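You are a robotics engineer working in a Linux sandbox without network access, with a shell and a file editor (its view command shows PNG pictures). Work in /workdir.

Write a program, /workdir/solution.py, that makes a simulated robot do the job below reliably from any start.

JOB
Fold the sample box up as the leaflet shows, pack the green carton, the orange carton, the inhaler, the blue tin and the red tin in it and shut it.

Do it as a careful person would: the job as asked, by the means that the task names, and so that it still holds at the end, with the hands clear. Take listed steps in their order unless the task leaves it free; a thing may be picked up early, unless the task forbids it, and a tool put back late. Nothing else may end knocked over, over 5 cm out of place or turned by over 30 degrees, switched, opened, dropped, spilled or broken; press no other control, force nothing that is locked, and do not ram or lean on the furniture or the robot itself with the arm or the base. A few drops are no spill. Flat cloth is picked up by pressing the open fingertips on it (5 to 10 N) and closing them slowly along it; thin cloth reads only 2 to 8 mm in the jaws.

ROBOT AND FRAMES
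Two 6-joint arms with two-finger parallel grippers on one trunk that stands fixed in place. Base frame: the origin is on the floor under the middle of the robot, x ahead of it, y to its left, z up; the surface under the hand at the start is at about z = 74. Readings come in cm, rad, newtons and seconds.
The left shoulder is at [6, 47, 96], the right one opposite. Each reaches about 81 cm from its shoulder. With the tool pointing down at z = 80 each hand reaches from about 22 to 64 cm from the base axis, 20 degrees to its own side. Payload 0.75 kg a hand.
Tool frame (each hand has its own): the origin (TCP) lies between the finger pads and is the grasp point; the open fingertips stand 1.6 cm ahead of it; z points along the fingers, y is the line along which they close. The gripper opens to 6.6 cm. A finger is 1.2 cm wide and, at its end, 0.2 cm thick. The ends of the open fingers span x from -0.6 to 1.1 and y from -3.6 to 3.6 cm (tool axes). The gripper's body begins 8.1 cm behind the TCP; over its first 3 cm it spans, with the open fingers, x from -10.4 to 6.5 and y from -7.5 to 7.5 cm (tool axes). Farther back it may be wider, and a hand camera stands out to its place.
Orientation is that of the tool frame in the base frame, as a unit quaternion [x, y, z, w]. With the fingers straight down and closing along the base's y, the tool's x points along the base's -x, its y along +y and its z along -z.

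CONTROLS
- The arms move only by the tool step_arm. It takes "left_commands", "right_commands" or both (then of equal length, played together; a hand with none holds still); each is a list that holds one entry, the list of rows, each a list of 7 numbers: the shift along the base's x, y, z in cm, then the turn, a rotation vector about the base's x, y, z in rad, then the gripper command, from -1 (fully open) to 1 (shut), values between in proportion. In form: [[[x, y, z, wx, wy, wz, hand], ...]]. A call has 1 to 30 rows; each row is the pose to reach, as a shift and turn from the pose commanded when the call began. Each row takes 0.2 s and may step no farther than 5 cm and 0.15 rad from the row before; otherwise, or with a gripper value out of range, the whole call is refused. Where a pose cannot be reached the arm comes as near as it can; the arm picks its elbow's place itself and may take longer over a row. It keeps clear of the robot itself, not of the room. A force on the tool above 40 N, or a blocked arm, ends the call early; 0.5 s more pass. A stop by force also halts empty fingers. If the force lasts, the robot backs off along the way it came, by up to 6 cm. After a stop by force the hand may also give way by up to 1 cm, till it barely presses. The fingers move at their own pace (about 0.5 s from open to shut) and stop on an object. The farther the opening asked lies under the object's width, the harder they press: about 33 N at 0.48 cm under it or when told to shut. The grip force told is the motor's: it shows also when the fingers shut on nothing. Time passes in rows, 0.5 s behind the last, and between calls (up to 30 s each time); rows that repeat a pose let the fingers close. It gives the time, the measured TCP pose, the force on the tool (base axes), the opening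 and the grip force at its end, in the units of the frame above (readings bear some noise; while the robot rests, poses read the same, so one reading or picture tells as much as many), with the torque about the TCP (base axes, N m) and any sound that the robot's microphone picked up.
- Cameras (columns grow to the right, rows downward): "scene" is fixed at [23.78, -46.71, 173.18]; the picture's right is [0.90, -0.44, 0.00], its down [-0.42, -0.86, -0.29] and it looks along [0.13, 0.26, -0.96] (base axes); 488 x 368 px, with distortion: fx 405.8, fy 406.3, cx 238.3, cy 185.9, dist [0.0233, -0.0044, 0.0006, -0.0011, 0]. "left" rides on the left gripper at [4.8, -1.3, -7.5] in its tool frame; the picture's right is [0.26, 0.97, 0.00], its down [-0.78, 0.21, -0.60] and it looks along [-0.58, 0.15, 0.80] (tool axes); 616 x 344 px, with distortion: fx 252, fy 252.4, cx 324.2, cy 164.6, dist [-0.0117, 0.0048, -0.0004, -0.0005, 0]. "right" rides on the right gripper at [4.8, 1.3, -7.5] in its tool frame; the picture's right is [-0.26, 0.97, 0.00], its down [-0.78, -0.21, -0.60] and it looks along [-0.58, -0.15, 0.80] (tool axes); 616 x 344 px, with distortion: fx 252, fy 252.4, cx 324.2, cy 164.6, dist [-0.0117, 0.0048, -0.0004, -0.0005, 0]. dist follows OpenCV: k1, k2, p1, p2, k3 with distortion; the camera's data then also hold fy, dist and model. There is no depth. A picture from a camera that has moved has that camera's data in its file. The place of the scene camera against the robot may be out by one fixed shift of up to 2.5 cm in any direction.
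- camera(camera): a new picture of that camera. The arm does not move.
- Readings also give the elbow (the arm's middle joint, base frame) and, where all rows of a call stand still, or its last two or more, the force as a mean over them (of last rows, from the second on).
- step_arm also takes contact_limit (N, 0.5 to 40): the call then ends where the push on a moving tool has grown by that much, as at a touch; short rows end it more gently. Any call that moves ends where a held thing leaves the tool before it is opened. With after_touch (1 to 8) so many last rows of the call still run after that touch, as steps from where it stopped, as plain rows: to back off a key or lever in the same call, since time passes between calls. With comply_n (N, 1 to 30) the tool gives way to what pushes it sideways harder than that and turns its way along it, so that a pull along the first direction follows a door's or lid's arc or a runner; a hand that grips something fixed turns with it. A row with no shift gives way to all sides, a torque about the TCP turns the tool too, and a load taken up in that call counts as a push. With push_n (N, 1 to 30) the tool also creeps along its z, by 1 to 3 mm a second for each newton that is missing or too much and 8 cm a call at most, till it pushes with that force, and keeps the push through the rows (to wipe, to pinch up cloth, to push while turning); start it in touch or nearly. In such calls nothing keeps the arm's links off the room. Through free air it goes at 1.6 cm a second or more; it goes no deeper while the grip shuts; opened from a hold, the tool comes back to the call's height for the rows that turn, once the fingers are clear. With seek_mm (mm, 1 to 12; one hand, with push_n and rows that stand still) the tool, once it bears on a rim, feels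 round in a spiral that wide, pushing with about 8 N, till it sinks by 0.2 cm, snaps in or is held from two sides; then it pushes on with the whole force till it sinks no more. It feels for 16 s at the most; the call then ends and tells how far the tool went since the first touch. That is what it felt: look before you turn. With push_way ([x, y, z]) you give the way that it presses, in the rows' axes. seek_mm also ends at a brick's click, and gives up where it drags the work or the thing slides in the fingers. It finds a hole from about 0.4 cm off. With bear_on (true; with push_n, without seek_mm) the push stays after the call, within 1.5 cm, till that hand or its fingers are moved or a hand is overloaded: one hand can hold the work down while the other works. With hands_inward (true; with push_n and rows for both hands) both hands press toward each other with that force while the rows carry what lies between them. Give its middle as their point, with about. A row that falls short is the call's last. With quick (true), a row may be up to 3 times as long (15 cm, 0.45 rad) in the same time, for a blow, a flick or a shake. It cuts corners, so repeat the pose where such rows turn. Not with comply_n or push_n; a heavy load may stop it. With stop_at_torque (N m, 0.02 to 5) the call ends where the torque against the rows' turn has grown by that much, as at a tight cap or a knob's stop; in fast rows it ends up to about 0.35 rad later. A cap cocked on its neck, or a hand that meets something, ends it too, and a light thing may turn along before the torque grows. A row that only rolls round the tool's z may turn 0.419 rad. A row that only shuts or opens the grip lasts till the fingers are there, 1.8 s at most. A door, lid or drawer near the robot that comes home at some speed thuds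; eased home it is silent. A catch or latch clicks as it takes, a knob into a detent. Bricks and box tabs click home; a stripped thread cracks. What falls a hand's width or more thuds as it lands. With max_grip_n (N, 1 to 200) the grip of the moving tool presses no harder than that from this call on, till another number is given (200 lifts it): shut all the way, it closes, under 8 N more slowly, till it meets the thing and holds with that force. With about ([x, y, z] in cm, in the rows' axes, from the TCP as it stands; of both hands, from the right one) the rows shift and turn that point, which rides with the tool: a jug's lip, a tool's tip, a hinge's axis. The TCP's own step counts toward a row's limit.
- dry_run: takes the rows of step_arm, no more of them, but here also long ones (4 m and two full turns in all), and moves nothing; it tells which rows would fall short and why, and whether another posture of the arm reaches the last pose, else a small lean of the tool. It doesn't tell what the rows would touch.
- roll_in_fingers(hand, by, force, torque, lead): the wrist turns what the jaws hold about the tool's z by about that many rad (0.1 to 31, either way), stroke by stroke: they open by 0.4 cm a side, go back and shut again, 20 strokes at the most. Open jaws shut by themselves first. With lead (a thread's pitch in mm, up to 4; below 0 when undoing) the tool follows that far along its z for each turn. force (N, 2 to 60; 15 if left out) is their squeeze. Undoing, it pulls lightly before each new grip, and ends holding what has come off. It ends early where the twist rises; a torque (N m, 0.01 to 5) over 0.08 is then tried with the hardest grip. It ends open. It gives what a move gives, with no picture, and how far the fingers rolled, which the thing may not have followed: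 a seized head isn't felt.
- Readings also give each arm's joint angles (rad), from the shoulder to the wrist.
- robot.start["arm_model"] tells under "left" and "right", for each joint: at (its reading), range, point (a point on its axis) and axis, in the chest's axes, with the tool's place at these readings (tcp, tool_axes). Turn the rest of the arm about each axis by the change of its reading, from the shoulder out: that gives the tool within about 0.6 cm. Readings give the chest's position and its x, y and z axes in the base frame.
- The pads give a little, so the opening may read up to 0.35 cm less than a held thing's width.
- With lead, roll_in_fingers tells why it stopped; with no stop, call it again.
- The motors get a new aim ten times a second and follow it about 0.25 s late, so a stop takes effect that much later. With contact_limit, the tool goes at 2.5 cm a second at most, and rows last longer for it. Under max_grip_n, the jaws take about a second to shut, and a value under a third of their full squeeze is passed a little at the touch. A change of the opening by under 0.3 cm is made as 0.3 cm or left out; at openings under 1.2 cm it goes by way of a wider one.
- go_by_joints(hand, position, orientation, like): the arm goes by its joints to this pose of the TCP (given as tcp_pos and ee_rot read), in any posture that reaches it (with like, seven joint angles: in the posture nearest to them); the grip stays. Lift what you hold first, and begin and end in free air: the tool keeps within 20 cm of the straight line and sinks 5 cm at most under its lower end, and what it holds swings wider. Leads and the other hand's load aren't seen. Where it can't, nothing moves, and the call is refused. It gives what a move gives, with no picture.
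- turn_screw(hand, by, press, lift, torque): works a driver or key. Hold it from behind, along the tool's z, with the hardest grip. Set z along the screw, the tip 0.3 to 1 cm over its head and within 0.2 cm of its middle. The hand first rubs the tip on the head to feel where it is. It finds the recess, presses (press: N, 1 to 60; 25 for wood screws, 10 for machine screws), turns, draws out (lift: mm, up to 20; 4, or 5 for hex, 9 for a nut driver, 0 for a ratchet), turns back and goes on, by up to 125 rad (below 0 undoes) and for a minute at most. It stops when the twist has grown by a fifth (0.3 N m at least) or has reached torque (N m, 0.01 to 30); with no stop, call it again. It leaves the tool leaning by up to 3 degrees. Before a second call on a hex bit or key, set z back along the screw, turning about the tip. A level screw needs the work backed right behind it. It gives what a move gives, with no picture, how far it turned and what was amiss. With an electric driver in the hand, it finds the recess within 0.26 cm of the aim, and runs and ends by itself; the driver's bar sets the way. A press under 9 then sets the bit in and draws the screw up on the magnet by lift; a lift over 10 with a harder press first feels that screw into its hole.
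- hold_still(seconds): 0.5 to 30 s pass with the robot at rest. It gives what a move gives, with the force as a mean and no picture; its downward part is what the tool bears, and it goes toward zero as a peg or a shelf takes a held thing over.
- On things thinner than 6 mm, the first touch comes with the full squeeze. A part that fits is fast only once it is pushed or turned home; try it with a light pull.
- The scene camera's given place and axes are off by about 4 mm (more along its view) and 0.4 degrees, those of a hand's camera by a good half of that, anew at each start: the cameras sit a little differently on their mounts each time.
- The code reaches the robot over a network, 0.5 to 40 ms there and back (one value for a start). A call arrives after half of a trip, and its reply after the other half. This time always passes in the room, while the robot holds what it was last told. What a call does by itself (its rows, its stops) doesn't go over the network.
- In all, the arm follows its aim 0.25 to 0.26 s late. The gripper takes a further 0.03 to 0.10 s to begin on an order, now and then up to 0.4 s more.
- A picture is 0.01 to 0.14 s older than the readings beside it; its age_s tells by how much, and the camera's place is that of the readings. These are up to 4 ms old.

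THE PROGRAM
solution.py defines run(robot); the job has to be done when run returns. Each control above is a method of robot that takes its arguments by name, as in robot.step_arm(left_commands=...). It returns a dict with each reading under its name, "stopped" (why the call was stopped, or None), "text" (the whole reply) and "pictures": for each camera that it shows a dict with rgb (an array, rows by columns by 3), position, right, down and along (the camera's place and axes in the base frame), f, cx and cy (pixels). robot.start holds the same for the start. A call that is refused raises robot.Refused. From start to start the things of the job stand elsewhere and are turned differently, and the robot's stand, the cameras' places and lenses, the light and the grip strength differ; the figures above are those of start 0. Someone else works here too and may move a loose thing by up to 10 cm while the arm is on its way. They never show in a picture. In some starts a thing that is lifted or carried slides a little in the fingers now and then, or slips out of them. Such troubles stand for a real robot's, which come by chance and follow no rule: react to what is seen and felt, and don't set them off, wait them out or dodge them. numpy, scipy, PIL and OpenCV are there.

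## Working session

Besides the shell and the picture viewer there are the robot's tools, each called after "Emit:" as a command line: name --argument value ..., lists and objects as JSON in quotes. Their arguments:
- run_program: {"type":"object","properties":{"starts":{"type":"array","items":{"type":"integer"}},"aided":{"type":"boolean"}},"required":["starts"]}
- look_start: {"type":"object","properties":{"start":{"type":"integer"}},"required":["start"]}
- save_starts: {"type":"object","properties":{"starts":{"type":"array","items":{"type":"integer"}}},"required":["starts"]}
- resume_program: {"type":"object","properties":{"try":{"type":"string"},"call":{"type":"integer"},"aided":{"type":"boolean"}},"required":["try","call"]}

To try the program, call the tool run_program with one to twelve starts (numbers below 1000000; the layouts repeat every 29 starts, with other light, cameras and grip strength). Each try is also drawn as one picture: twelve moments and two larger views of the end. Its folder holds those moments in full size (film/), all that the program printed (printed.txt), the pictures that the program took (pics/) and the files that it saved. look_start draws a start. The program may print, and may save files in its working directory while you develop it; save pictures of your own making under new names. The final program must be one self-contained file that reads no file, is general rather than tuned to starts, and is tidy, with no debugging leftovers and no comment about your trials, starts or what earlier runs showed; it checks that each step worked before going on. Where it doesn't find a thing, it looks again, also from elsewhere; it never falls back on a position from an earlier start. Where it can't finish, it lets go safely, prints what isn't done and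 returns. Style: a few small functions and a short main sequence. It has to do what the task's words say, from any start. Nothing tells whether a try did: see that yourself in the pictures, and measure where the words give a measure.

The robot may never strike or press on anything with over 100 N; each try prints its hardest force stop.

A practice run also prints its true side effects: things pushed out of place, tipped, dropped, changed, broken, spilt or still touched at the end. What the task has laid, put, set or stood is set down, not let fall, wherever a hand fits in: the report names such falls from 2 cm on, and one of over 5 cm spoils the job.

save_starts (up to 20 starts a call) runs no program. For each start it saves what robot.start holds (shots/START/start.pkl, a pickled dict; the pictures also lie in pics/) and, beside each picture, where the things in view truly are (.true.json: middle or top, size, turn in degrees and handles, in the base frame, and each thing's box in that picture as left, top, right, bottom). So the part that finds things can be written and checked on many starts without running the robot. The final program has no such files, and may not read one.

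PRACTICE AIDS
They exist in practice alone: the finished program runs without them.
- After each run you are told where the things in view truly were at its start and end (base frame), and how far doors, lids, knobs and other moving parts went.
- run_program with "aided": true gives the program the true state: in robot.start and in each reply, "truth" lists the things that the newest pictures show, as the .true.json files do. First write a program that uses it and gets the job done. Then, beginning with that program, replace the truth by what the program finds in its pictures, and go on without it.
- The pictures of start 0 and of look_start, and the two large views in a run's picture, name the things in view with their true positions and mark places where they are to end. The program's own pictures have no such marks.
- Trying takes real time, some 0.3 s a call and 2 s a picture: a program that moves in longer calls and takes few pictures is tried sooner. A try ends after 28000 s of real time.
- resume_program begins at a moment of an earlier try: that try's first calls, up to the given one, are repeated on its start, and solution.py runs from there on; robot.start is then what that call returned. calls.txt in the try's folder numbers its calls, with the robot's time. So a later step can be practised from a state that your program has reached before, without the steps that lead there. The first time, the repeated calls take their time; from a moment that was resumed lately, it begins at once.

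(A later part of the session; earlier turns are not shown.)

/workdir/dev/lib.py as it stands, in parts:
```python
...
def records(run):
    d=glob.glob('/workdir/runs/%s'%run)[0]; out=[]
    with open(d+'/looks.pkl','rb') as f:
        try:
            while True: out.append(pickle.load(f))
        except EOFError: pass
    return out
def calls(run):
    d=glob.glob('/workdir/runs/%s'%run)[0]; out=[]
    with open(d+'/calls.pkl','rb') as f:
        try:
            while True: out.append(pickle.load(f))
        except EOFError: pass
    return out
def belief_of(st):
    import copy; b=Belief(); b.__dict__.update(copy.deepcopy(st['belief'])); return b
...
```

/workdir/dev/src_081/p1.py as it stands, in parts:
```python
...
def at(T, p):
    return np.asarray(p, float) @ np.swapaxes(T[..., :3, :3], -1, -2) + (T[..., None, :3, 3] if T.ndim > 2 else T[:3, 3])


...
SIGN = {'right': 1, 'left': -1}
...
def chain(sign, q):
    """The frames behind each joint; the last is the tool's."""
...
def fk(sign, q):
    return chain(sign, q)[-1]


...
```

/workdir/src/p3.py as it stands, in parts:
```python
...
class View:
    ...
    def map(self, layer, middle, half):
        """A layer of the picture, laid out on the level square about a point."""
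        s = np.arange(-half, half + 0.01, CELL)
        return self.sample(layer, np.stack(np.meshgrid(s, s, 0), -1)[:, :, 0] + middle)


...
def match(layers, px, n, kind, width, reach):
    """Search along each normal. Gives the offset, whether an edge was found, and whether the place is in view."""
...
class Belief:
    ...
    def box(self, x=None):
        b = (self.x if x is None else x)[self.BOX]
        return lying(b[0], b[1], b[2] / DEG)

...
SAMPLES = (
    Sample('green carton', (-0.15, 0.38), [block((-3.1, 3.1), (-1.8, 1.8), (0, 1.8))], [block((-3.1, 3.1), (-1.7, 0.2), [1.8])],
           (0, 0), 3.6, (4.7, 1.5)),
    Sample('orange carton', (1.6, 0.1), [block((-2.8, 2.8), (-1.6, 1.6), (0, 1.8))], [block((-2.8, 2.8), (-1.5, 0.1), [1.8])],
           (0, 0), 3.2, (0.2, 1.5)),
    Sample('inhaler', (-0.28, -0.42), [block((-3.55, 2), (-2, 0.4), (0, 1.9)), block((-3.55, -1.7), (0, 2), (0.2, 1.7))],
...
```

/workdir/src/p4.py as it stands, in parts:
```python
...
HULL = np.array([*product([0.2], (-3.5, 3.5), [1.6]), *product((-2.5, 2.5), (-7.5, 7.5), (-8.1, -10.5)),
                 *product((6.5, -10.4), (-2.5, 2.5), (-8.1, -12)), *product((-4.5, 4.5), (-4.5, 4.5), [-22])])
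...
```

View /tmp/v.png

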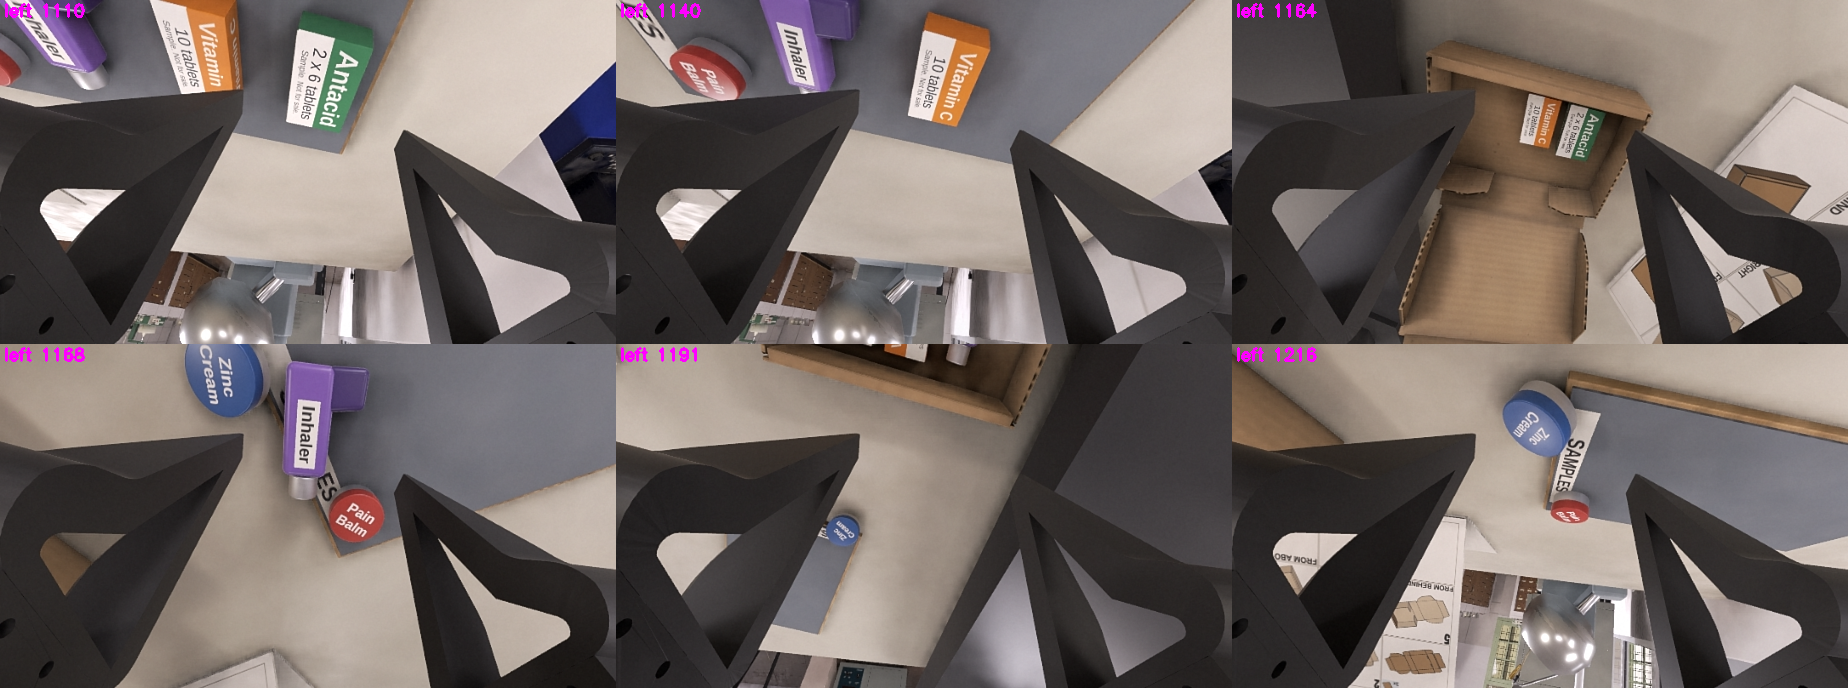

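```bash
cd /workdir/dev && cat > mv.py <<'E'
"""mv.py RUN : jumps of the true box pose while both hands are high, and samples that left their places"""
from lib import *
import glob
for d in sorted(glob.glob('/workdir/runs/%s_start*'%sys.argv[1])):
    run=d.split('/')[-1]; last=None; out=[]
    for t,nm,kw,r,br,who in calls(run):
        m=re.match(r'\((\S+) (\S+) (\S+)\)',br)
        if not m: continue
        p=np.array(list(map(float,m.groups()))); z=min(r['left_tcp_pos'][2],r['right_tcp_pos'][2])
        if last is not None and norm(p[:2]-last[0][:2])>2 and who not in('carry','press'): out.append('t%.0f %s d%s z%.0f/%.0f'%(t,who,(p-last[0]).round(1),last[1],z))
        last=p,z
    recs=records(run); T0=recs[0]['before']['truth']; prev={}
    for rec in recs:
        for n,t in rec['after']['truth'].items():
            if n in [s.name for s in SAMPLES]+['sample board','leaflet']:
                p=np.array(t['centre'][:2]); q=prev.get(n,np.array(T0[n]['centre'][:2]) if n in T0 else p); prev[n]=p
                B=belief_of(rec['after']).box()
                if norm(p-q)>1 and norm(p-B[:2,3])>11: out.append('t%.0f %s moved %s'%(rec['after']['t'],n,(p-q).round(1)))
    print(run,'; '.join(out))
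E
python mv.py 082; python mv.py 080; python mv.py 081; python mv.py 079
```

```text
082_start1 
082_start10 
082_start12 t1164 inhaler moved [-3.7 -8.7]; t1164 blue tin moved [-3.2 -5. ]; t1164 red tin moved [-0.1 -2.2]; t1228 blue tin moved [-1.2 -1.6]
082_start13 t288 travel d[-18.1 -29.1 169.8] z96/98
082_start2 t583 green carton moved [-1.3  3.2]; t583 orange carton moved [-0.8  3.3]; t583 inhaler moved [-0.2  3.6]; t583 blue tin moved [0.4 3.4]; t583 red tin moved [0.3 4. ]; t591 sample board moved [-0.4  3.5]
082_start4 
082_start6 
082_start7 
082_start8 
082_start9 
080_start0 t524 travel d[ 0.9 -2.8  1.1] z89/78
080_start11 
080_start14 t527 travel d[ 0.  -2.7  0.6] z89/78; t547 travel d[-0.1 -2.7  0. ] z89/78; t543 leaflet moved [ 0.7 -1.5]
080_start18 
080_start21 
080_start25 t570 travel d[ 0.8 -2.5 -0.6] z89/78
080_start3 
080_start5 
081_start5 t1070 inhaler moved [6.9 3.5]
079_start0 t152 travel d[ -6.9   5.5 -13.2] z86/78; t329 land d[ -2.8   3.7 -12.2] z79/76
079_start11 t231 travel d[   4.5    2.3 -153.5] z88/83; t233 act d[-3.5 -1.4  2.1] z82/77
079_start14 Traceback (most recent call last):
  File "/workdir/dev/mv.py", line 12, in <module>
    recs=records(run); T0=recs[0]['before']['truth']; prev={}
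  File "/workdir/dev/lib.py", line 17, in records
    with open(d+'/looks.pkl','rb') as f:
         ~~~~^^^^^^^^^^^^^^^^^^^^^
FileNotFoundError: [Errno 2] No such file or directory: '/workdir/runs/079_start18/looks.pkl'
```

```bash
cd /workdir && for n in 1 4 6 7 8 9 10 12; do python dev/lg.py 082_start$n | sed '/== pack/,$d' | sed -E 's/ t[0-9]+;/;/g; s/(FFE|FBE|NFE|NBE)=-[0-9]+ ?//g' | grep -v "== find" | tr '\n' ' ' | cut -c1-1900; echo; done
```

```text
 ##### 082_start1 == fold the walls 60 s+ FS=23 @32,-18,-22; s+ FS=38; s+ FS=64; s+ FS=72; B FS=80; carry (39.0 -18.0 -10.0)  @40,-18,-10; s- NS=24; s- NS=42; s- NS=67; B NS=79 ; E ff carry (35.0 -16.5 -10.0)  @35,-16,-10; FS=73 FFE=69; straighten fside FS=80; E fb FS=74 FBE=67; straighten fside FS=80; E nb carry (38.0 -16.5 -5.0) ; NBE=64 @37,-16,-2; straighten nside ; E nf !408.6[r held thing left the tool act] NFE=74 @36,-16,-9; straighten nside ; s- top=14; s- top=22 @36,-20,-7; s- top=28(+6); s- top=64(+7) inner=4(-8); s- top=79(+7) inner=4(-8); s- front=24 FS=75 @35,-22,-6; s- front=42 top=72; == lock the front wall 553 straighten fside front=34 FS=80; straighten nside !569.9[right reach: row 2 (row 2: the arm would meet the robot's body; short by 1.9 cm and 0.0 ra attempts] ; carry (33.0 -12.0 -5.0) NS=74 @33,-12,-4; ; bear_on roll_over !635.2[l force at 41 N roll_over] squeeze_home !666.2[heard: click, click squeeze_home] front=90 top=82 inner=98 FS=89 FFE=90 NS=89 NFE=90; == crease the lid 676 s+ flap=28; s+ flap=52; s+ FW=32; s+ FW=74; B FW=96; carry (40.0 -9.0 0.0)  @40,-9,-0; s+ NW=27; s+ NW=46; s+ NW=71; B NW=88; B NW=96; == raise the lid 892 spread_ear 1 carry (32.0 -12.0 10.0)  @32,-12,10; FBE=84; spread_ear -1 NBE=85; bear_on back=38 lid=29 FW=90; 

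 ##### 082_start4 == fold the walls 60 s+ FS=25 @31,-12,-30; s+ FS=42; s+ FS=68; B !144.6[r force at 50 N bend_over] FS=79 ; carry (41.0 -24.0 0.0)  @42,-24,-1; s- NS=23; s- NS=39; s- NS=61; s- NS=71; B !250.2[r force at 40 N bend_over] NS=78 ; E ff FS=74 FFE=66; straighten fside FS=79; E fb FS=74 FBE=71; straighten fside FS=80; E nb NBE=64; straighten nside ; E nf !379.9[r held thing left the tool act] NFE=72; straighten nside s- top=13 @40,-27,-2; s- ; s- !437.2[r force at 40 N stroke] top=26(+6); s- top=54(+7) inner=5(-8) @39,-30,-1; s- top=74(+9) inner=5(-10); s- front=22 top=75(+11) inner=5(-10) FS=75; s- front=39 inner=4(-9) FS=70 NS=72; == lock the front wall 515 straighten fside front=13 top=74(+10) inner=4(-10) FS=80; straighten nside top=74(+11) inner=4(-10) NS=79; carry (32.0 -12.0 0.0) top=74(+10) inner=4(-10) @32,-12,-0; top=74(+10) inner=4(-11); bear_on roll_over !601.2[l force at 40 N roll_over] squeeze_home !623.2[heard: click, click squeeze_home] front=90 top=83 inner=96 FS=89 FFE=90 NS=89 NFE=90; == crease the lid 633 s+ flap=20; s+ flap=43; s+ flap=61; s+ FW=12; s+ FW=40; s+ FW=66 @31,-14,-6; B FW=97; carry (40.0 -9.0 0.0)  @40,-9,-0; s- ; s- NW=34; s- NW=61; B NW=84; B NW=94(+16) @41,-9,8; == raise the lid 884 spread_ear 1 FBE=86 NW=94(+17); spread_ear -1 NBE=87 NW=94(+18); carry (31.0 -12.0 0.0)  @31,-12,-0; bear_on back=40 lid=29 FW=89; 

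 ##### 082_start6 == fold the walls 63 s+ FS=26 @27,-23,-6; carry (39.0 -24.0 -5.5)  @38,-23,-12; s+ FS=45; s+ FS=70; B FS=81 ; carry (41.0 -27.0 0.0)  @42,-27,-0; s- NS=24; s- NS=41; s- NS=68; B !244.2[r force at 41 N bend_over] NS=79; E ff FS=75 FFE=65; straighten fside FS=82; E fb FS=77 FBE=72; straighten fside E nb NBE=67 @42,-28,8; straighten nside ; E nf NFE=70; straighten nside ; s- top=13; s- top=19; s- top=26 @41,-31,7; s- top=47; s- top=67; B top=78; s- front=23; s- front=37 FS=71 NS=72; == lock the front wall 535 straighten fside front=13 FS=82; straighten nside NS=80; carry (30.0 -12.0 -5.0)  @30,-12,-4; ; bear_on roll_over squeeze_home !632.0[r force at 40 N squeeze_home] FAILED in squeeze_home a move was stopped !635.6[l force at 40 N release] !641.2[l force at 40 N release] front=48 top=74(+17) inner=27(+52) FFE=79(-16) NFE=77(-9); top=74(+16) inner=27(+52) FFE=79(-16) NFE=77(-9); bear_on roll_over squeeze_home !719.2[heard: click, click squeeze_home] front=89 top=83 inner=96 FS=89 FFE=90 NS=89 NFE=90; == crease the lid 729 carry (43.0 -13.5 -5.0)  @43,-13,-5; s+ ; s+ flap=29; s+ flap=57; s+ FW=38; s+ FW=80; B FW=97; carry (42.0 -16.5 5.0)  @42,-16,5; s+ NW=26; s+ NW=46; s+ NW=71; B NW=90(+27); == raise the lid 966 spread_ear 1 FBE=85 NW=90(+27); spread_ear -1 NBE=88 NW=90(+26); carry (31.0 -12.0 0.0) NW=89(+27) @31,-12,0; bear_on back=41 lid=27 FW=90 NW=89(+27); 

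 ##### 082_start7 == fold the walls 58 s+ FS=17 @26,-24,-24; carry (35.0 -19.5 -23.5)  @31,-21,-25; s+ FS=32; s+ FS=67; B FS=80 ; carry (39.0 -19.5 -25.0)  @39,-20,-24; s- NS=18; s- NS=34; s- NS=65; s- NS=75; B !256.3[r force at 43 N bend_over] !257.4[r force at 40 N bend_over] FAILED in bend_over a move was stopped ; E ff carry (38.0 -19.5 -10.0)  @38,-19,-10; FS=74 FFE=68; straighten fside FS=81; E fb FS=75 FBE=69; straighten fside FS=81; E nb NBE=62 @37,-17,-3; straighten nside E nf NFE=73; straighten nside ; s- top=8; s- top=16 @37,-21,-3; s- inner=6(-9); s- top=21(+8) inner=7(-9) @36,-24,-2; s- top=26(+12) inner=8(-14); s- top=61(+13) inner=9(-15) @36,-27,-1; B top=78(+8) inner=9(-8); s- front=26 inner=9(-9) FS=76; s- front=40 top=70 @35,-30,1; == lock the front wall 570 straighten fside front=35; straighten nside ; carry (32.0 -12.0 0.0)  @32,-12,1; ; bear_on roll_over squeeze_home !680.7[heard: click, click squeeze_home] front=90 top=82 inner=97 FS=90 FFE=90 NS=89 NFE=90 NBE=57; == crease the lid 690 s+ flap=28; s+ flap=40; s+ flap=61; s+ FW=26; s+ FW=56; B FW=94 @31,-13,-5; carry (42.0 -10.5 -5.0)  @42,-10,-5; s+ NW=29; s+ NW=49; s+ NW=76; B NW=93; == raise the lid 901 spread_ear 1 FBE=84; spread_ear -1 NBE=86; carry (31.0 -12.0 0.0)  @31,-12,0; bear_on back=37 lid=31 FW=89; 

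 ##### 082_start8 == fold the walls 60 s+ FS=23 @33,-15,-17; s+ FS=41; s+ FS=69; B !136.6[r force at 43 N bend_over] FS=80 ; carry (40.0 -27.0 5.0)  @40,-27,4; s+ NS=24; s+ NS=36; s+ NS=60; s+ NS=70; B NS=79 ; E ff carry (36.0 -21.0 0.0)  @35,-21,-0; FFE=65; straighten fside ; E fb FBE=70; straighten fside E nb NBE=67; straighten nside E nf !366.6[r held thing left the tool act] NFE=73 @35,-21,-8; straighten nside ; s- top=13; s- top=22 @35,-24,-7; s- top=27(+8) inner=3(-9); s- top=57(+9) inner=4(-9); s- top=76(+9) inner=4(-10) @34,-27,-6; s- front=22 top=76(+10) inner=4(-10) FS=75; s- front=37 inner=4(-10) NS=72; == lock the front wall 517 straighten fside front=13 FS=80; straighten nside !539.4[right reach: row 1 (row 1: the arm would meet the robot's body; short by 0.4 cm and 0.0 ra attempts] ; carry (32.0 -12.0 -5.0)  @32,-12,-5; ; bear_on roll_over !597.2[l force at 40 N roll_over] squeeze_home !623.5[heard: click, click squeeze_home] front=90 top=82 inner=97 FS=89 FFE=90 NS=89 NFE=90; == crease the lid 633 s+ flap=30; s+ flap=56; s+ FW=37; s+ FW=76; B FW=96; carry (33.0 -7.5 20.0)  @33,-7,20; s- NW=12; s- NW=22; s- NW=41; s- NW=67; B NW=88; B NW=96; == raise the lid 866 spread_ear 1 FBE=83; spread_ear -1 NBE=90; carry (31.0 -12.0 0.0)  @31,-12,0; bear_on back=42 lid=26 FW=90; 

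 ##### 082_start9 == fold the walls 62 s+ FS=26 @30,-22,-14; s+ FS=43; s+ FS=69; B !138.5[r force at 44 N  right reach: row 2 (row 2: the arm would meet the robot's body; short by  bend_over] FS=80 ; carry (41.0 -25.5 0.0)  @41,-26,-0; s- NS=23; s- NS=34; s- NS=54; s- NS=68; B NS=78 ; E ff FS=74 FFE=65; straighten fside FS=81; E fb FS=74 FBE=71; straighten fside FS=81 @41,-26,6; E nb NBE=65; straighten nside ; E nf NFE=71; straighten nside s- top=15; s- top=24; s- top=30; s- top=61 @40,-29,10; s- top=72; B ; s- front=22 top=77 FS=74; s- front=40 NS=72 @40,-31,12; == lock the front wall 545 straighten fside front=34 FS=80 FFE=72(-6); straighten nside front=13 FFE=65 NS=79; carry (31.0 -13.5 -10.0)  @31,-14,-10; ; bear_on roll_over squeeze_home !653.6[heard: click, click squeeze_home] front=90 top=82 inner=98 FS=89 FFE=90 NS=89 NFE=90; == crease the lid 664 carry (40.0 -10.5 0.0)  @40,-10,-0; s+ flap=30; s+ flap=58; s+ FW=38; s+ FW=81; B FW=97; carry (40.0 -12.0 5.0) ; s+ NW=27; s+ NW=48; s+ NW=71; B NW=93(+25) @40,-12,6; == raise the lid 882 spread_ear 1 FBE=84 NW=93(+24); spread_ear -1 NBE=87 NW=93(+24); carry (31.0 -12.0 0.0)  @31,-12,0; bear_on back=40 lid=28 FW=90; 

 ##### 082_start10 == fold the walls 60 carry (35.0 -12.0 14.8)  @35,-12,16; s+ FS=20; s+ FS=42 @32,-13,17; s+ FS=71; B FS=82 ; carry (41.0 -21.0 -15.0)  @41,-21,-15; s- NS=21; s- NS=37; s- NS=60; s- NS=70; B NS=78 ; E ff FS=75 FFE=67; straighten fside FS=83; E fb FS=76 FBE=71; straighten fside E nb NBE=65; straighten nside ; E nf !381.8[r held thing left the tool act] !382.7[r held thing left the tool act] !383.9[r force at 40 N act] NFE=70 @40,-19,-22; straighten nside ; s- top=11 NFE=64; s- top=21 @38,-23,-18; s- ; s- top=60 inner=6 NFE=70; s- top=77; s- front=24 @37,-25,-16; s- front=46 top=62 FFE=72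; == lock the front wall 535 straighten fside straighten nside front=41; carry (34.0 -12.0 -15.0) front=36 FS=82 @35,-12,-15; ; bear_on roll_over squeeze_home !639.3[heard: click, click squeeze_home] front=90 top=81 inner=98 FS=89 FFE=90 NS=89 NFE=90; == crease the lid 649 carry (45.0 -10.5 -15.0)  @45,-11,-14; s+ ; s+ flap=13; s+ flap=37; s+ flap=60; s+ FW=25; s+ FW=54; s+ FW=82; B FW=97 @42,-10,-20; carry (45.0 -10.5 -15.0) ; s- NW=27; s- NW=47; s- NW=66; B NW=84 @46,-10,-9; B NW=93; == raise the lid 924 spread_ear 1 FBE=83; spread_ear -1 NBE=89; carry (31.0 -12.0 0.0)  @31,-12,0; bear_on back=40 lid=28 FW=90; 

 ##### 082_start12 == fold the walls 60 s+ FS=20 @33,-7,-14; s+ FS=38; s+ FS=69; B FS=81 ; carry (39.0 -19.5 -20.0)  @39,-20,-20; s- NS=17; s- NS=34; s- NS=61; s- NS=71; B !246.1[r force at 42 N bend_over] NS=78 ; E ff carry (37.0 -16.5 -5.0)  @37,-16,-5; FS=75 FFE=67; straighten fside FS=82; E fb FBE=71; straighten fside E nb NBE=66; straighten nside ; E nf !375.9[r held thing left the tool act] !376.8[r held thing left the tool act] NFE=75; straighten nside ; s- top=11 NS=73; s- top=20; s- top=29(+6) @36,-19,-4; s- top=61(+7); s- top=76(+7); s- front=23 FS=75 @35,-21,-3; s- front=45 top=63 inner=2(-8); == lock the front wall 525 straighten fside front=39 FS=81 FFE=75(-7); straighten nside NS=79; carry (33.0 -12.0 -5.0)  @33,-12,-5; ; bear_on roll_over !606.8[l force at 40 N roll_over] squeeze_home !641.1[heard: click, click squeeze_home] front=90 top=81 inner=98 FS=89 FFE=90 NS=89 NFE=90; == crease the lid 651 s+ flap=28; s+ flap=49; s+ FW=35; s+ FW=73; B FW=96; carry (42.0 -4.5 -5.0) !757.4[right reach: row 2 (row 2: the arm would meet the robot's body; short by 1.3 cm and 0.0 ra g] FAILED in carry a move was stopped !758.1[right reach: row 1 (row 1: the arm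 would meet the robot's body; short by 0.8 cm and 0.017  release] ; carry (42.0 -4.5 -5.0) !771.5[right reach: row 2 (row 2: the arm would meet the robot's body; short by 2.0 cm and 0.0 ra g] FAILED in carry a move was stopped !772.2[right reach: row 1 (row 1: the arm would meet the robot's body; short by 0.8 cm and 0.017  release] ; carry (42.0 -4.5 -5.0) !785.7[right reach: row 2 (row 2: the arm would meet the robot's body; short by 1.6 cm and 0.0 ra g] FAILED in carry a move was stopped !786.4[right reach: row 1 (row 1: the arm would meet the robot's body; short by 0.8 cm and 0.017  release] ; carry (42.0 -4.5 -5.0) !800.5[right reach: row 2 (row 2: the arm would meet the robot's body; short by 1.5 cm and 0.0
```

```bash
cd /workdir/dev && cat > rb.py <<'E'
"""rb.py RUN.. : the calls that fell short for the robot's body, with the hull's nearest corners"""
from lib import *
import glob
for pat in sys.argv[1:]:
  for d in sorted(glob.glob('/workdir/runs/%s_start*'%pat)):
    run=d.split('/')[-1]
    try: cs=calls(run)
    except Exception: continue
    for t,nm,kw,r,br,who in cs:
        m=re.search(r"(left|right) hand out of reach.*?\((row.*?)\)",r.get('text',''))
        if m and 'body' in m[2]:
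            s=m[1]; q=np.delete(r[s+'_joint angles'],2); T=fk(SIGN[s],q); P=at(T,HULL); F=chain(SIGN[s],q)
            i=np.maximum(P[:,0]-19,P[:,2]-85).argmin()
            print(run,'%.0f'%t,who,s,'tcp',T[:3,3].round(1),'z',T[:3,2].round(2),'x',T[:3,0].round(2),'hull',HULL[i],P[i].round(1),'q',q.round(2),m[2][-38:])
E
python rb.py 082 080 079 | cut -c1-250; grep -A12 "== crease" ../runs/082_start12/log.txt | cut -c1-100 | tail -3;  python lg.py 082_start12 | sed -n '/== crease/,/== raise/p' | sed -E 's/![0-9.]+\[[^]]*\]//g' | cut -c1-1200
```

```text
082_start1 570 act right tcp [ 23.2 -23.4  78.6] z [-0.04  0.04 -1.  ] x [0.22 0.97 0.03] hull [ 0.2 -3.5  1.6] [ 19.8 -22.4  77.2] q [0.9  0.23 2.34 0.11 0.56 2.61] ot's body; short by 1.9 cm and 0.0 rad
082_start12 757 carry right tcp [ 22.1 -11.   79.5] z [-0.01 -0.03 -1.  ] x [-0.23 -0.97  0.03] hull [0.2 3.5 1.6] [ 18.6 -10.4  78. ] q [ 1.15  0.45  1.89  0.    0.83 -0.19] ot's body; short by 1.3 cm and 0.0 rad
082_start12 758 let_go right tcp [ 22.1 -11.   79.5] z [-0.01 -0.03 -1.  ] x [-0.23 -0.97  0.03] hull [0.2 3.5 1.6] [ 18.6 -10.4  78. ] q [ 1.15  0.45  1.89  0.    0.83 -0.19] 's body; short by 0.8 cm and 0.017 rad
082_start12 772 carry right tcp [ 21.9 -11.4  79.9] z [-0.01 -0.03 -1.  ] x [ 0.23  0.97 -0.03] hull [ 0.2 -3.5  1.6] [ 18.5 -10.5  78.3] q [1.15 0.43 1.91 0.   0.83 2.95] ot's body; short by 2.0 cm and 0.0 rad
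082_start12 772 let_go right tcp [ 21.8 -11.5  79.9] z [-0.02 -0.03 -1.  ] x [ 0.23  0.97 -0.03] hull [ 0.2 -3.5  1.6] [ 18.5 -10.5  78.3] q [1.15 0.43 1.91 0.   0.83 2.95] 's body; short by 0.8 cm and 0.017 rad
082_start12 786 carry right tcp [ 22.  -11.   79.7] z [-0.01 -0.03 -1.  ] x [-0.22 -0.97  0.03] hull [0.2 3.5 1.6] [ 18.5 -10.5  78.1] q [ 1.15  0.45  1.89  0.    0.83 -0.2 ] ot's body; short by 1.6 cm and 0.0 rad
082_start12 786 let_go right tcp [ 22.  -11.   79.7] z [-0.01 -0.03 -1.  ] x [-0.22 -0.97  0.03] hull [0.2 3.5 1.6] [ 18.5 -10.5  78.1] q [ 1.15  0.45  1.89  0.    0.83 -0.2 ] 's body; short by 0.8 cm and 0.017 rad
082_start12 800 carry right tcp [ 22.  -11.4  79.5] z [-0.01 -0.03 -1.  ] x [ 0.22  0.97 -0.03] hull [ 0.2 -3.5  1.6] [ 18.6 -10.4  77.9] q [1.15 0.44 1.91 0.   0.82 2.94] ot's body; short by 1.5 cm and 0.0 rad
082_start12 801 let_go right tcp [ 22.  -11.4  79.5] z [-0.01 -0.03 -1.  ] x [ 0.22  0.97 -0.03] hull [ 0.2 -3.5  1.6] [ 18.6 -10.4  77.9] q [1.15 0.44 1.91 0.   0.82 2.94] 's body; short by 0.9 cm and 0.017 rad
082_start12 815 carry right tcp [ 22.  -11.3  79.4] z [-0.02 -0.03 -1.  ] x [-0.22 -0.97  0.04] hull [0.2 3.5 1.6] [ 18.5 -10.8  77.9] q [ 1.15  0.45  1.9   0.    0.83 -0.2 ] ot's body; short by 1.5 cm and 0.0 rad
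082_start12 815 let_go right tcp [ 22.  -11.3  79.4] z [-0.02 -0.03 -1.  ] x [-0.22 -0.97  0.04] hull [0.2 3.5 1.6] [ 18.5 -10.8  77.9] q [ 1.15  0.45  1.9   0.    0.83 -0.2 ] 's body; short by 0.8 cm and 0.017 rad
082_start12 829 carry right tcp [ 22.  -11.1  79.7] z [-0.01 -0.02 -1.  ] x [ 0.23  0.97 -0.03] hull [ 0.2 -3.5  1.6] [ 18.6 -10.1  78.2] q [1.15 0.44 1.9  0.   0.83 2.95] ot's body; short by 1.7 cm and 0.0 rad
082_start12 829 let_go right tcp [ 21.9 -11.1  79.7] z [-0.01 -0.03 -1.  ] x [ 0.23  0.97 -0.03] hull [ 0.2 -3.5  1.6] [ 18.5 -10.2  78.1] q [1.15 0.44 1.9  0.   0.83 2.95] 's body; short by 0.8 cm and 0.017 rad
082_start12 839 carry right tcp [ 22.  -11.3  79.4] z [-0.02 -0.03 -1.  ] x [ 0.22  0.97 -0.04] hull [ 0.2 -3.5  1.6] [ 18.6 -10.4  77.8] q [1.15 0.45 1.9  0.   0.83 2.94] ot's body; short by 1.2 cm and 0.0 rad
082_start12 840 let_go right tcp [ 22.  -11.4  79.3] z [-0.02 -0.04 -1.  ] x [ 0.22  0.97 -0.04] hull [ 0.2 -3.5  1.6] [ 18.6 -10.5  77.7] q [1.15 0.45 1.9  0.   0.83 2.94] 's body; short by 0.9 cm and 0.017 rad
082_start12 853 carry right tcp [ 22.  -11.2  79.7] z [-0.02 -0.02 -1.  ] x [-0.22 -0.97  0.03] hull [0.2 3.5 1.6] [ 18.5 -10.7  78.1] q [ 1.15  0.44  1.9   0.01  0.83 -0.2 ] ot's body; short by 1.6 cm and 0.0 rad
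082_start12 854 let_go right tcp [ 22.  -11.3  79.5] z [-0.02 -0.03 -1.  ] x [-0.22 -0.97  0.03] hull [0.2 3.5 1.6] [ 18.5 -10.7  78. ] q [ 1.15  0.45  1.9   0.01  0.83 -0.2 ] 's body; short by 0.8 cm and 0.017 rad
082_start8 539 act right tcp [ 23.  -28.1  79.3] z [-0.03 -0.03 -1.  ] x [-0.1  -0.99  0.04] hull [0.2 3.5 1.6] [ 19.4 -28.   77.8] q [ 0.84  0.15  2.44  0.    0.6  -0.63] ot's body; short by 0.4 cm and 0.0 rad
082_start9 138 press right tcp [ 33.3 -23.5  76.6] z [ 0.75 -0.18 -0.64] x [-0.22 -0.97  0.01] hull [  2.5   7.5 -10.5] [ 20.2 -23.1  77.6] q [ 1.14  0.56  2.29 -1.52  0.86  1.18] ot's body; short by 0.0 cm and 0.0 rad
079_start14 128 press right tcp [ 29.2 -24.2  76.2] z [ 0.48 -0.1  -0.87] x [-0.26 -0.97 -0.02] hull [  2.5   7.5 -10.5] [ 17.2 -23.7  81.6] q [ 1.07  0.4   2.36 -1.17  0.54  0.84] 's body; short by 0.1 cm and 0.017 rad
079_start14 129 press right tcp [ 29.2 -24.3  76.1] z [ 0.48 -0.11 -0.87] x [-0.26 -0.97 -0.02] hull [  2.5   7.5 -10.5] [ 17.3 -23.8  81.5] q [ 1.07  0.4   2.36 -1.17  0.54  0.83] 's body; short by 0.8 cm and 0.087 rad
079_start14 130 let_go right tcp [ 29.2 -24.3  76.1] z [ 0.48 -0.11 -0.87] x [-0.26 -0.97 -0.02] hull [  2.5   7.5 -10.5] [ 17.3 -23.8  81.5] q [ 1.07  0.4   2.36 -1.17  0.54  0.83] 's body; short by 0.6 cm and 0.017 rad
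079_start14 131 let_go right tcp [ 29.2 -24.3  76.1] z [ 0.48 -0.11 -0.87] x [-0.26 -0.97 -0.02] hull [  2.5   7.5 -10.5] [ 17.3 -23.8  81.5] q [ 1.07  0.4   2.36 -1.17  0.54  0.83] 's body; short by 0.7 cm and 0.017 rad
079_start14 132 let_go right tcp [ 29.2 -24.3  76.1] z [ 0.48 -0.11 -0.87] x [-0.26 -0.97 -0.02] hull [  2.5   7.5 -10.5] [ 17.3 -23.8  81.5] q [ 1.07  0.4   2.36 -1.17  0.54  0.83] 's body; short by 0.7 cm and 0.017 rad
079_start14 137 travel right tcp [ 29.7 -24.3  76.5] z [ 0.49 -0.11 -0.87] x [-0.26 -0.96 -0.03] hull [  2.5   7.5 -10.5] [ 17.7 -23.8  81.7] q [ 1.06  0.39  2.36 -1.18  0.55  0.84] 's body; short by 3.6 cm and 0.017 rad
079_start14 138 let_go right tcp [ 29.7 -24.3  76.5] z [ 0.49 -0.11 -0.87] x [-0.26 -0.96 -0.03] hull [  2.5   7.5 -10.5] [ 17.7 -23.8  81.7] q [ 1.06  0.39  2.36 -1.18  0.55  0.84] 's body; short by 0.8 cm and 0.017 rad
079_start14 138 let_go right tcp [ 29.7 -24.3  76.5] z [ 0.49 -0.11 -0.87] x [-0.26 -0.96 -0.03] hull [  2.5   7.5 -10.5] [ 17.7 -23.8  81.7] q [ 1.06  0.39  2.36 -1.18  0.55  0.84] 's body; short by 0.7 cm and 0.017 rad
079_start14 139 let_go right tcp [ 29.7 -24.3  76.5] z [ 0.49 -0.11 -0.87] x [-0.26 -0.96 -0.03] hull [  2.5   7.5 -10.5] [ 17.7 -23.8  81.7] q [ 1.06  0.39  2.36 -1.18  0.55  0.84] 's body; short by 0.7 cm and 0.017 rad
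079_start14 144 travel right tcp [ 29.9 -24.4  76.8] z [ 0.49 -0.11 -0.87] x [-0.27 -0.96 -0.03] hull [  2.5   7.5 -10.5] [ 17.9 -23.8  82.1] q [ 1.05  0.38  2.35 -1.16  0.55  0.81] ot's body; short by 2.9 cm and 0.0 rad
079_start14 145 let_go right tcp [ 29.8 -24.5  76.8] z [ 0.49 -0.11 -0.87] x [-0.27 -0.96 -0.03] hull [  2.5   7.5 -10.5] [ 17.8 -23.8  82.1] q [ 1.05  0.38  2.36 -1.15  0.55  0.81] 's body; short by 0.6 cm and 0.017 rad
079_start14 145 let_go right tcp [ 29.8 -24.5  76.8] z [ 0.49 -0.11 -0.87] x [-0.27 -0.96 -0.03] hull [  2.5   7.5 -10.5] [ 17.8 -23.8  82.1] q [ 1.05  0.38  2.36 -1.15  0.55  0.81] 's body; short by 0.6 cm and 0.017 rad
079_start14 146 let_go right tcp [ 29.8 -24.5  76.8] z [ 0.49 -0.11 -0.87] x [-0.27 -0.96 -0.03] hull [  2.5   7.5 -10.5] [ 17.8 -23.8  82.1] q [ 1.05  0.38  2.36 -1.15  0.55  0.81] 's body; short by 0.7 cm and 0.017 rad
079_start14 148 travel right tcp [ 29.9 -24.4  77. ] z [ 0.49 -0.11 -0.86] x [-0.27 -0.96 -0.03] hull [  2.5   7.5 -10.5] [ 17.9 -23.8  82.2] q [ 1.05  0.37  2.36 -1.15  0.55  0.81] ot's body; short by 3.3 cm and 0.0 rad
079_start14 149 let_go right tcp [ 29.9 -24.4  77. ] z [ 0.49 -0.11 -0.86] x [-0.27 -0.96 -0.03] hull [  2.5   7.5 -10.5] [ 17.9 -23.8  82.2] q [ 1.05  0.37  2.36 -1.15  0.55  0.81] 's body; short by 0.6 cm and 0.017 rad
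079_start14 150 let_go right tcp [ 29.9 -24.4  77. ] z [ 0.49 -0.11 -0.86] x [-0.27 -0.96 -0.03] hull [  2.5   7.5 -10.5] [ 17.9 -23.8  82.2] q [ 1.05  0.37  2.36 -1.15  0.55  0.81] 's body; short by 0.6 cm and 0.017 rad
079_start14 150 let_go right tcp [ 29.9 -24.4  77. ] z [ 0.49 -0.11 -0.86] x [-0.27 -0.96 -0.03] hull [  2.5   7.5 -10.5] [ 17.9 -23.8  82.2] q [ 1.05  0.37  2.36 -1.15  0.55  0.81] 's body; short by 0.6 cm and 0.017 rad
079_start14 152 travel right tcp [ 29.9 -24.5  77. ] z [ 0.49 -0.11 -0.86] x [-0.27 -0.96 -0.03] hull [  2.5   7.5 -10.5] [ 17.9 -23.9  82.3] q [ 1.05  0.37  2.36 -1.15  0.55  0.81] ot's body; short by 3.4 cm and 0.0 rad
079_start14 153 let_go right tcp [ 29.9 -24.5  77. ] z [ 0.49 -0.11 -0.86] x [-0.27 -0.96 -0.03] hull [  2.5   7.5 -10.5] [ 17.9 -23.9  82.3] q [ 1.05  0.37  2.36 -1.15  0.55  0.81] 's body; short by 0.6 cm and 0.017 rad
079_start14 153 let_go right tcp [ 29.9 -24.5  77. ] z [ 0.49 -0.11 -0.86] x [-0.27 -0.96 -0.03] hull [  2.5   7.5 -10.5] [ 17.9 -23.9  82.3] q [ 1.05  0.37  2.36 -1.15  0.55  0.81] 's body; short by 0.7 cm and 0.017 rad
079_start14 154 let_go right tcp [ 29.9 -24.5  77. ] z [ 0.49 -0.11 -0.86] x [-0.27 -0.96 -0.03] hull [  2.5   7.5 -10.5] [ 17.9 -23.9  82.3] q [ 1.05  0.37  2.36 -1.15  0.55  0.81] 's body; short by 0.6 cm and 0.017 rad
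079_start14 156 travel right tcp [ 29.9 -24.4  77. ] z [ 0.49 -0.11 -0.86] x [-0.27 -0.96 -0.03] hull [  2.5   7.5 -10.5] [ 17.8 -23.8  82.3] q [ 1.05  0.37  2.36 -1.15  0.55  0.81] ot's body; short by 3.3 cm and 0.0 rad
079_start14 156 let_go right tcp [ 29.9 -24.4  77. ] z [ 0.49 -0.11 -0.86] x [-0.27 -0.96 -0.03] hull [  2.5   7.5 -10.5] [ 17.8 -23.8  82.3] q [ 1.05  0.37  2.36 -1.15  0.55  0.81] 's body; short by 0.6 cm and 0.017 rad
079_start14 157 let_go right tcp [ 29.9 -24.4  77. ] z [ 0.49 -0.11 -0.86] x [-0.27 -0.96 -0.03] hull [  2.5   7.5 -10.5] [ 17.8 -23.8  82.3] q [ 1.05  0.37  2.36 -1.15  0.55  0.81] 's body; short by 0.7 cm and 0.017 rad
079_start14 158 let_go right tcp [ 29.9 -24.4  77. ] z [ 0.49 -0.11 -0.86] x [-0.27 -0.96 -0.03] hull [  2.5   7.5 -10.5] [ 17.8 -23.8  82.3] q [ 1.05  0.37  2.36 -1.15  0.55  0.81] 's body; short by 0.6 cm and 0.017 rad
079_start14 159 travel right tcp [ 29.9 -24.4  77. ] z [ 0.49 -0.11 -0.86] x [-0.27 -0.96 -0.03] hull [  2.5   7.5 -10.5] [ 17.8 -23.8  82.3] q [ 1.05  0.37  2.36 -1.15  0.55  0.81] ot's body; short by 3.4 cm and 0.0 rad
079_start14 160 let_go right tcp [ 29.9 -24.4  77. ] z [ 0.49 -0.11 -0.86] x [-0.27 -0.96 -0.03] hull [  2.5   7.5 -10.5] [ 17.8 -23.8  82.3] q [ 1.05  0.37  2.36 -1.15  0.55  0.81] 's body; short by 0.6 cm and 0.017 rad
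079_start14 161 let_go right tcp [ 29.9 -24.4  77. ] z [ 0.49 -0.11 -0.86] x [-0.27 -0.96 -0.03] hull [  2.5   7.5 -10.5] [ 17.8 -23.8  82.3] q [ 1.05  0.37  2.36 -1.15  0.55  0.81] 's body; short by 0.6 cm and 0.017 rad
079_start14 162 let_go right tcp [ 29.9 -24.4  77. ] z [ 0.49 -0.11 -0.86] x [-0.27 -0.96 -0.03] hull [  2.5   7.5 -10.5] [ 17.8 -23.8  82.3] q [ 1.05  0.37  2.36 -1.15  0.55  0.81] 's body; short by 0.6 cm and 0.017 rad
079_start14 163 travel right tcp [ 29.9 -24.4  77. ] z [ 0.49 -0.11 -0.86] x [-0.27 -0.96 -0.03] hull [  2.5   7.5 -10.5] [ 17.8 -23.8  82.3] q [ 1.05  0.37  2.36 -1.15  0.55  0.81] ot's body; short by 3.3 cm and 0.0 rad
079_start14 164 let_go right tcp [ 29.9 -24.4  77. ] z [ 0.49 -0.11 -0.86] x [-0.27 -0.96 -0.03] hull [  2.5   7.5 -10.5] [ 17.8 -23.8  82.3] q [ 1.05  0.37  2.36 -1.15  0.55  0.81] 's body; short by 0.6 cm and 0.017 rad
079_start14 165 let_go right tcp [ 29.9 -24.4  77. ] z [ 0.49 -0.11 -0.86] x [-0.27 -0.96 -0.03] hull [  2.5   7.5 -10.5] [ 17.8 -23.8  82.3] q [ 1.05  0.37  2.36 -1.15  0.55  0.81] 's body; short by 0.7 cm and 0.017 rad
079_start14 165 let_go right tcp [ 29.9 -24.4  77. ] z [ 0.49 -0.11 -0.86] x [-0.27 -0.96 -0.03] hull [  2.5   7.5 -10.5] [ 17.8 -23.8  82.3] q [ 1.05  0.37  2.36 -1.15  0.55  0.81] 's body; short by 0.6 cm and 0.017 rad
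079_start14 167 travel right tcp [ 29.8 -24.5  77. ] z [ 0.49 -0.11 -0.87] x [-0.27 -0.96 -0.03] hull [  2.5   7.5 -10.5] [ 17.8 -23.9  82.2] q [ 1.05  0.37  2.36 -1.15  0.55  0.81] ot's body; short by 3.3 cm and 0.0 rad
079_start14 168 let_go right tcp [ 29.8 -24.5  77. ] z [ 0.49 -0.11 -0.87] x [-0.27 -0.96 -0.03] hull [  2.5   7.5 -10.5] [ 17.8 -23.9  82.2] q [ 1.05  0.37  2.36 -1.15  0.55  0.81] 's body; short by 0.7 cm and 0.017 rad
079_start14 168 let_go right tcp [ 29.8 -24.5  77. ] z [ 0.49 -0.11 -0.87] x [-0.27 -0.96 -0.03] hull [  2.5   7.5 -10.5] [ 17.8 -23.9  82.2] q [ 1.05  0.37  2.36 -1.15  0.55  0.81] 's body; short by 0.7 cm and 0.017 rad
079_start14 169 let_go right tcp [ 29.8 -24.5  77. ] z [ 0.49 -0.11 -0.87] x [-0.27 -0.96 -0.03] hull [  2.5   7.5 -10.5] [ 17.8 -23.9  82.2] q [ 1.05  0.37  2.36 -1.15  0.55  0.81] 's body; short by 0.7 cm and 0.017 rad
079_start14 170 travel right tcp [ 29.8 -24.5  77. ] z [ 0.49 -0.11 -0.87] x [-0.27 -0.96 -0.03] hull [  2.5   7.5 -10.5] [ 17.8 -23.9  82.2] q [ 1.05  0.37  2.36 -1.15  0.55  0.81] 's body; short by 3.3 cm and 0.017 rad
079_start14 171 let_go right tcp [ 29.8 -24.5  77. ] z [ 0.49 -0.11 -0.87] x [-0.27 -0.96 -0.03] hull [  2.5   7.5 -10.5] [ 17.7 -23.9  82.2] q [ 1.06  0.37  2.36 -1.15  0.55  0.81] 's body; short by 0.6 cm and 0.017 rad
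079_start14 172 let_go right tcp [ 29.8 -24.5  77. ] z [ 0.49 -0.11 -0.87] x [-0.27 -0.96 -0.03] hull [  2.5   7.5 -10.5] [ 17.7 -23.9  82.2] q [ 1.06  0.37  2.36 -1.15  0.55  0.81] 's body; short by 0.6 cm and 0.017 rad
079_start14 173 let_go right tcp [ 29.7 -24.5  77. ] z [ 0.49 -0.11 -0.87] x [-0.27 -0.96 -0.03] hull [  2.5   7.5 -10.5] [ 17.7 -23.9  82.2] q [ 1.06  0.37  2.36 -1.15  0.55  0.81] 's body; short by 0.6 cm and 0.017 rad
079_start14 174 let_go right tcp [ 29.7 -24.5  77. ] z [ 0.49 -0.11 -0.87] x [-0.27 -0.96 -0.03] hull [  2.5   7.5 -10.5] [ 17.7 -23.9  82.2] q [ 1.06  0.37  2.36 -1.15  0.55  0.81] 's body; short by 0.6 cm and 0.017 rad
079_start14 175 let_go right tcp [ 29.7 -24.5  77. ] z [ 0.49 -0.11 -0.87] x [-0.27 -0.96 -0.03] hull [  2.5   7.5 -10.5] [ 17.7 -23.9  82.2] q [ 1.06  0.37  2.36 -1.15  0.55  0.81] 's body; short by 0.6 cm and 0.017 rad
079_start14 176 let_go right tcp [ 29.7 -24.5  77. ] z [ 0.49 -0.11 -0.87] x [-0.27 -0.96 -0.03] hull [  2.5   7.5 -10.5] [ 17.7 -23.9  82.2] q [ 1.06  0.37  2.36 -1.15  0.55  0.81] 's body; short by 0.6 cm and 0.017 rad
look 750.3 (31.8 -12.1 -8.8) off (0.8 -0.2 -0.2) front=90 top=81 inner=98 flap=49 FS=89 FFE=90 FBE=6
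> carry (42.0 -4.5 -5.0)
   ! 757.4  right reach: row 2 (row 2: the arm would meet the robot's body; short by 1.3 cm and 0.0 
== crease the lid 651 s+ flap=28 t673; s+ flap=49 t691; s+ FW=35 t712; s+ FW=73 t730; B FW=96 t750; carry (42.0 -4.5 -5.0)  FAILED in carry a move was stopped   t761; carry (42.0 -4.5 -5.0)  FAILED in carry a move was stopped   t775; carry (42.0 -4.5 -5.0)  FAILED in carry a move was stopped   t789; carry (42.0 -4.5 -5.0)  FAILED in carry a move was stopped   t804; carry (42.0 -4.5 -5.0)  FAILED in carry a move was stopped   t818; carry (42.0 -4.5 -5.0)  FAILED in carry a move was stopped   t833; carry (42.0 -4.5 -5.0)  FAILED in carry a move was stopped   t843; carry (42.0 -4.5 -5.0)  FAILED in carry a move was stopped   t857; carry (42.0 -4.5 -5.0)  @42,-5,-6 t875; s+  t895; s+ NW=27 t918; s+ NW=44 t936; s+ NW=63 t953; B NW=84 @42,-5,1 t974; B NW=95 t994;
== raise the lid 994 spread_ear 1 FBE=83 t1016; spread_ear -1 NBE=90 t1033; carry (31.0 -12.0 0.0)  @31,-12,-0 t1048; bear_on back=42 lid=24 FW=91 t1096;
```

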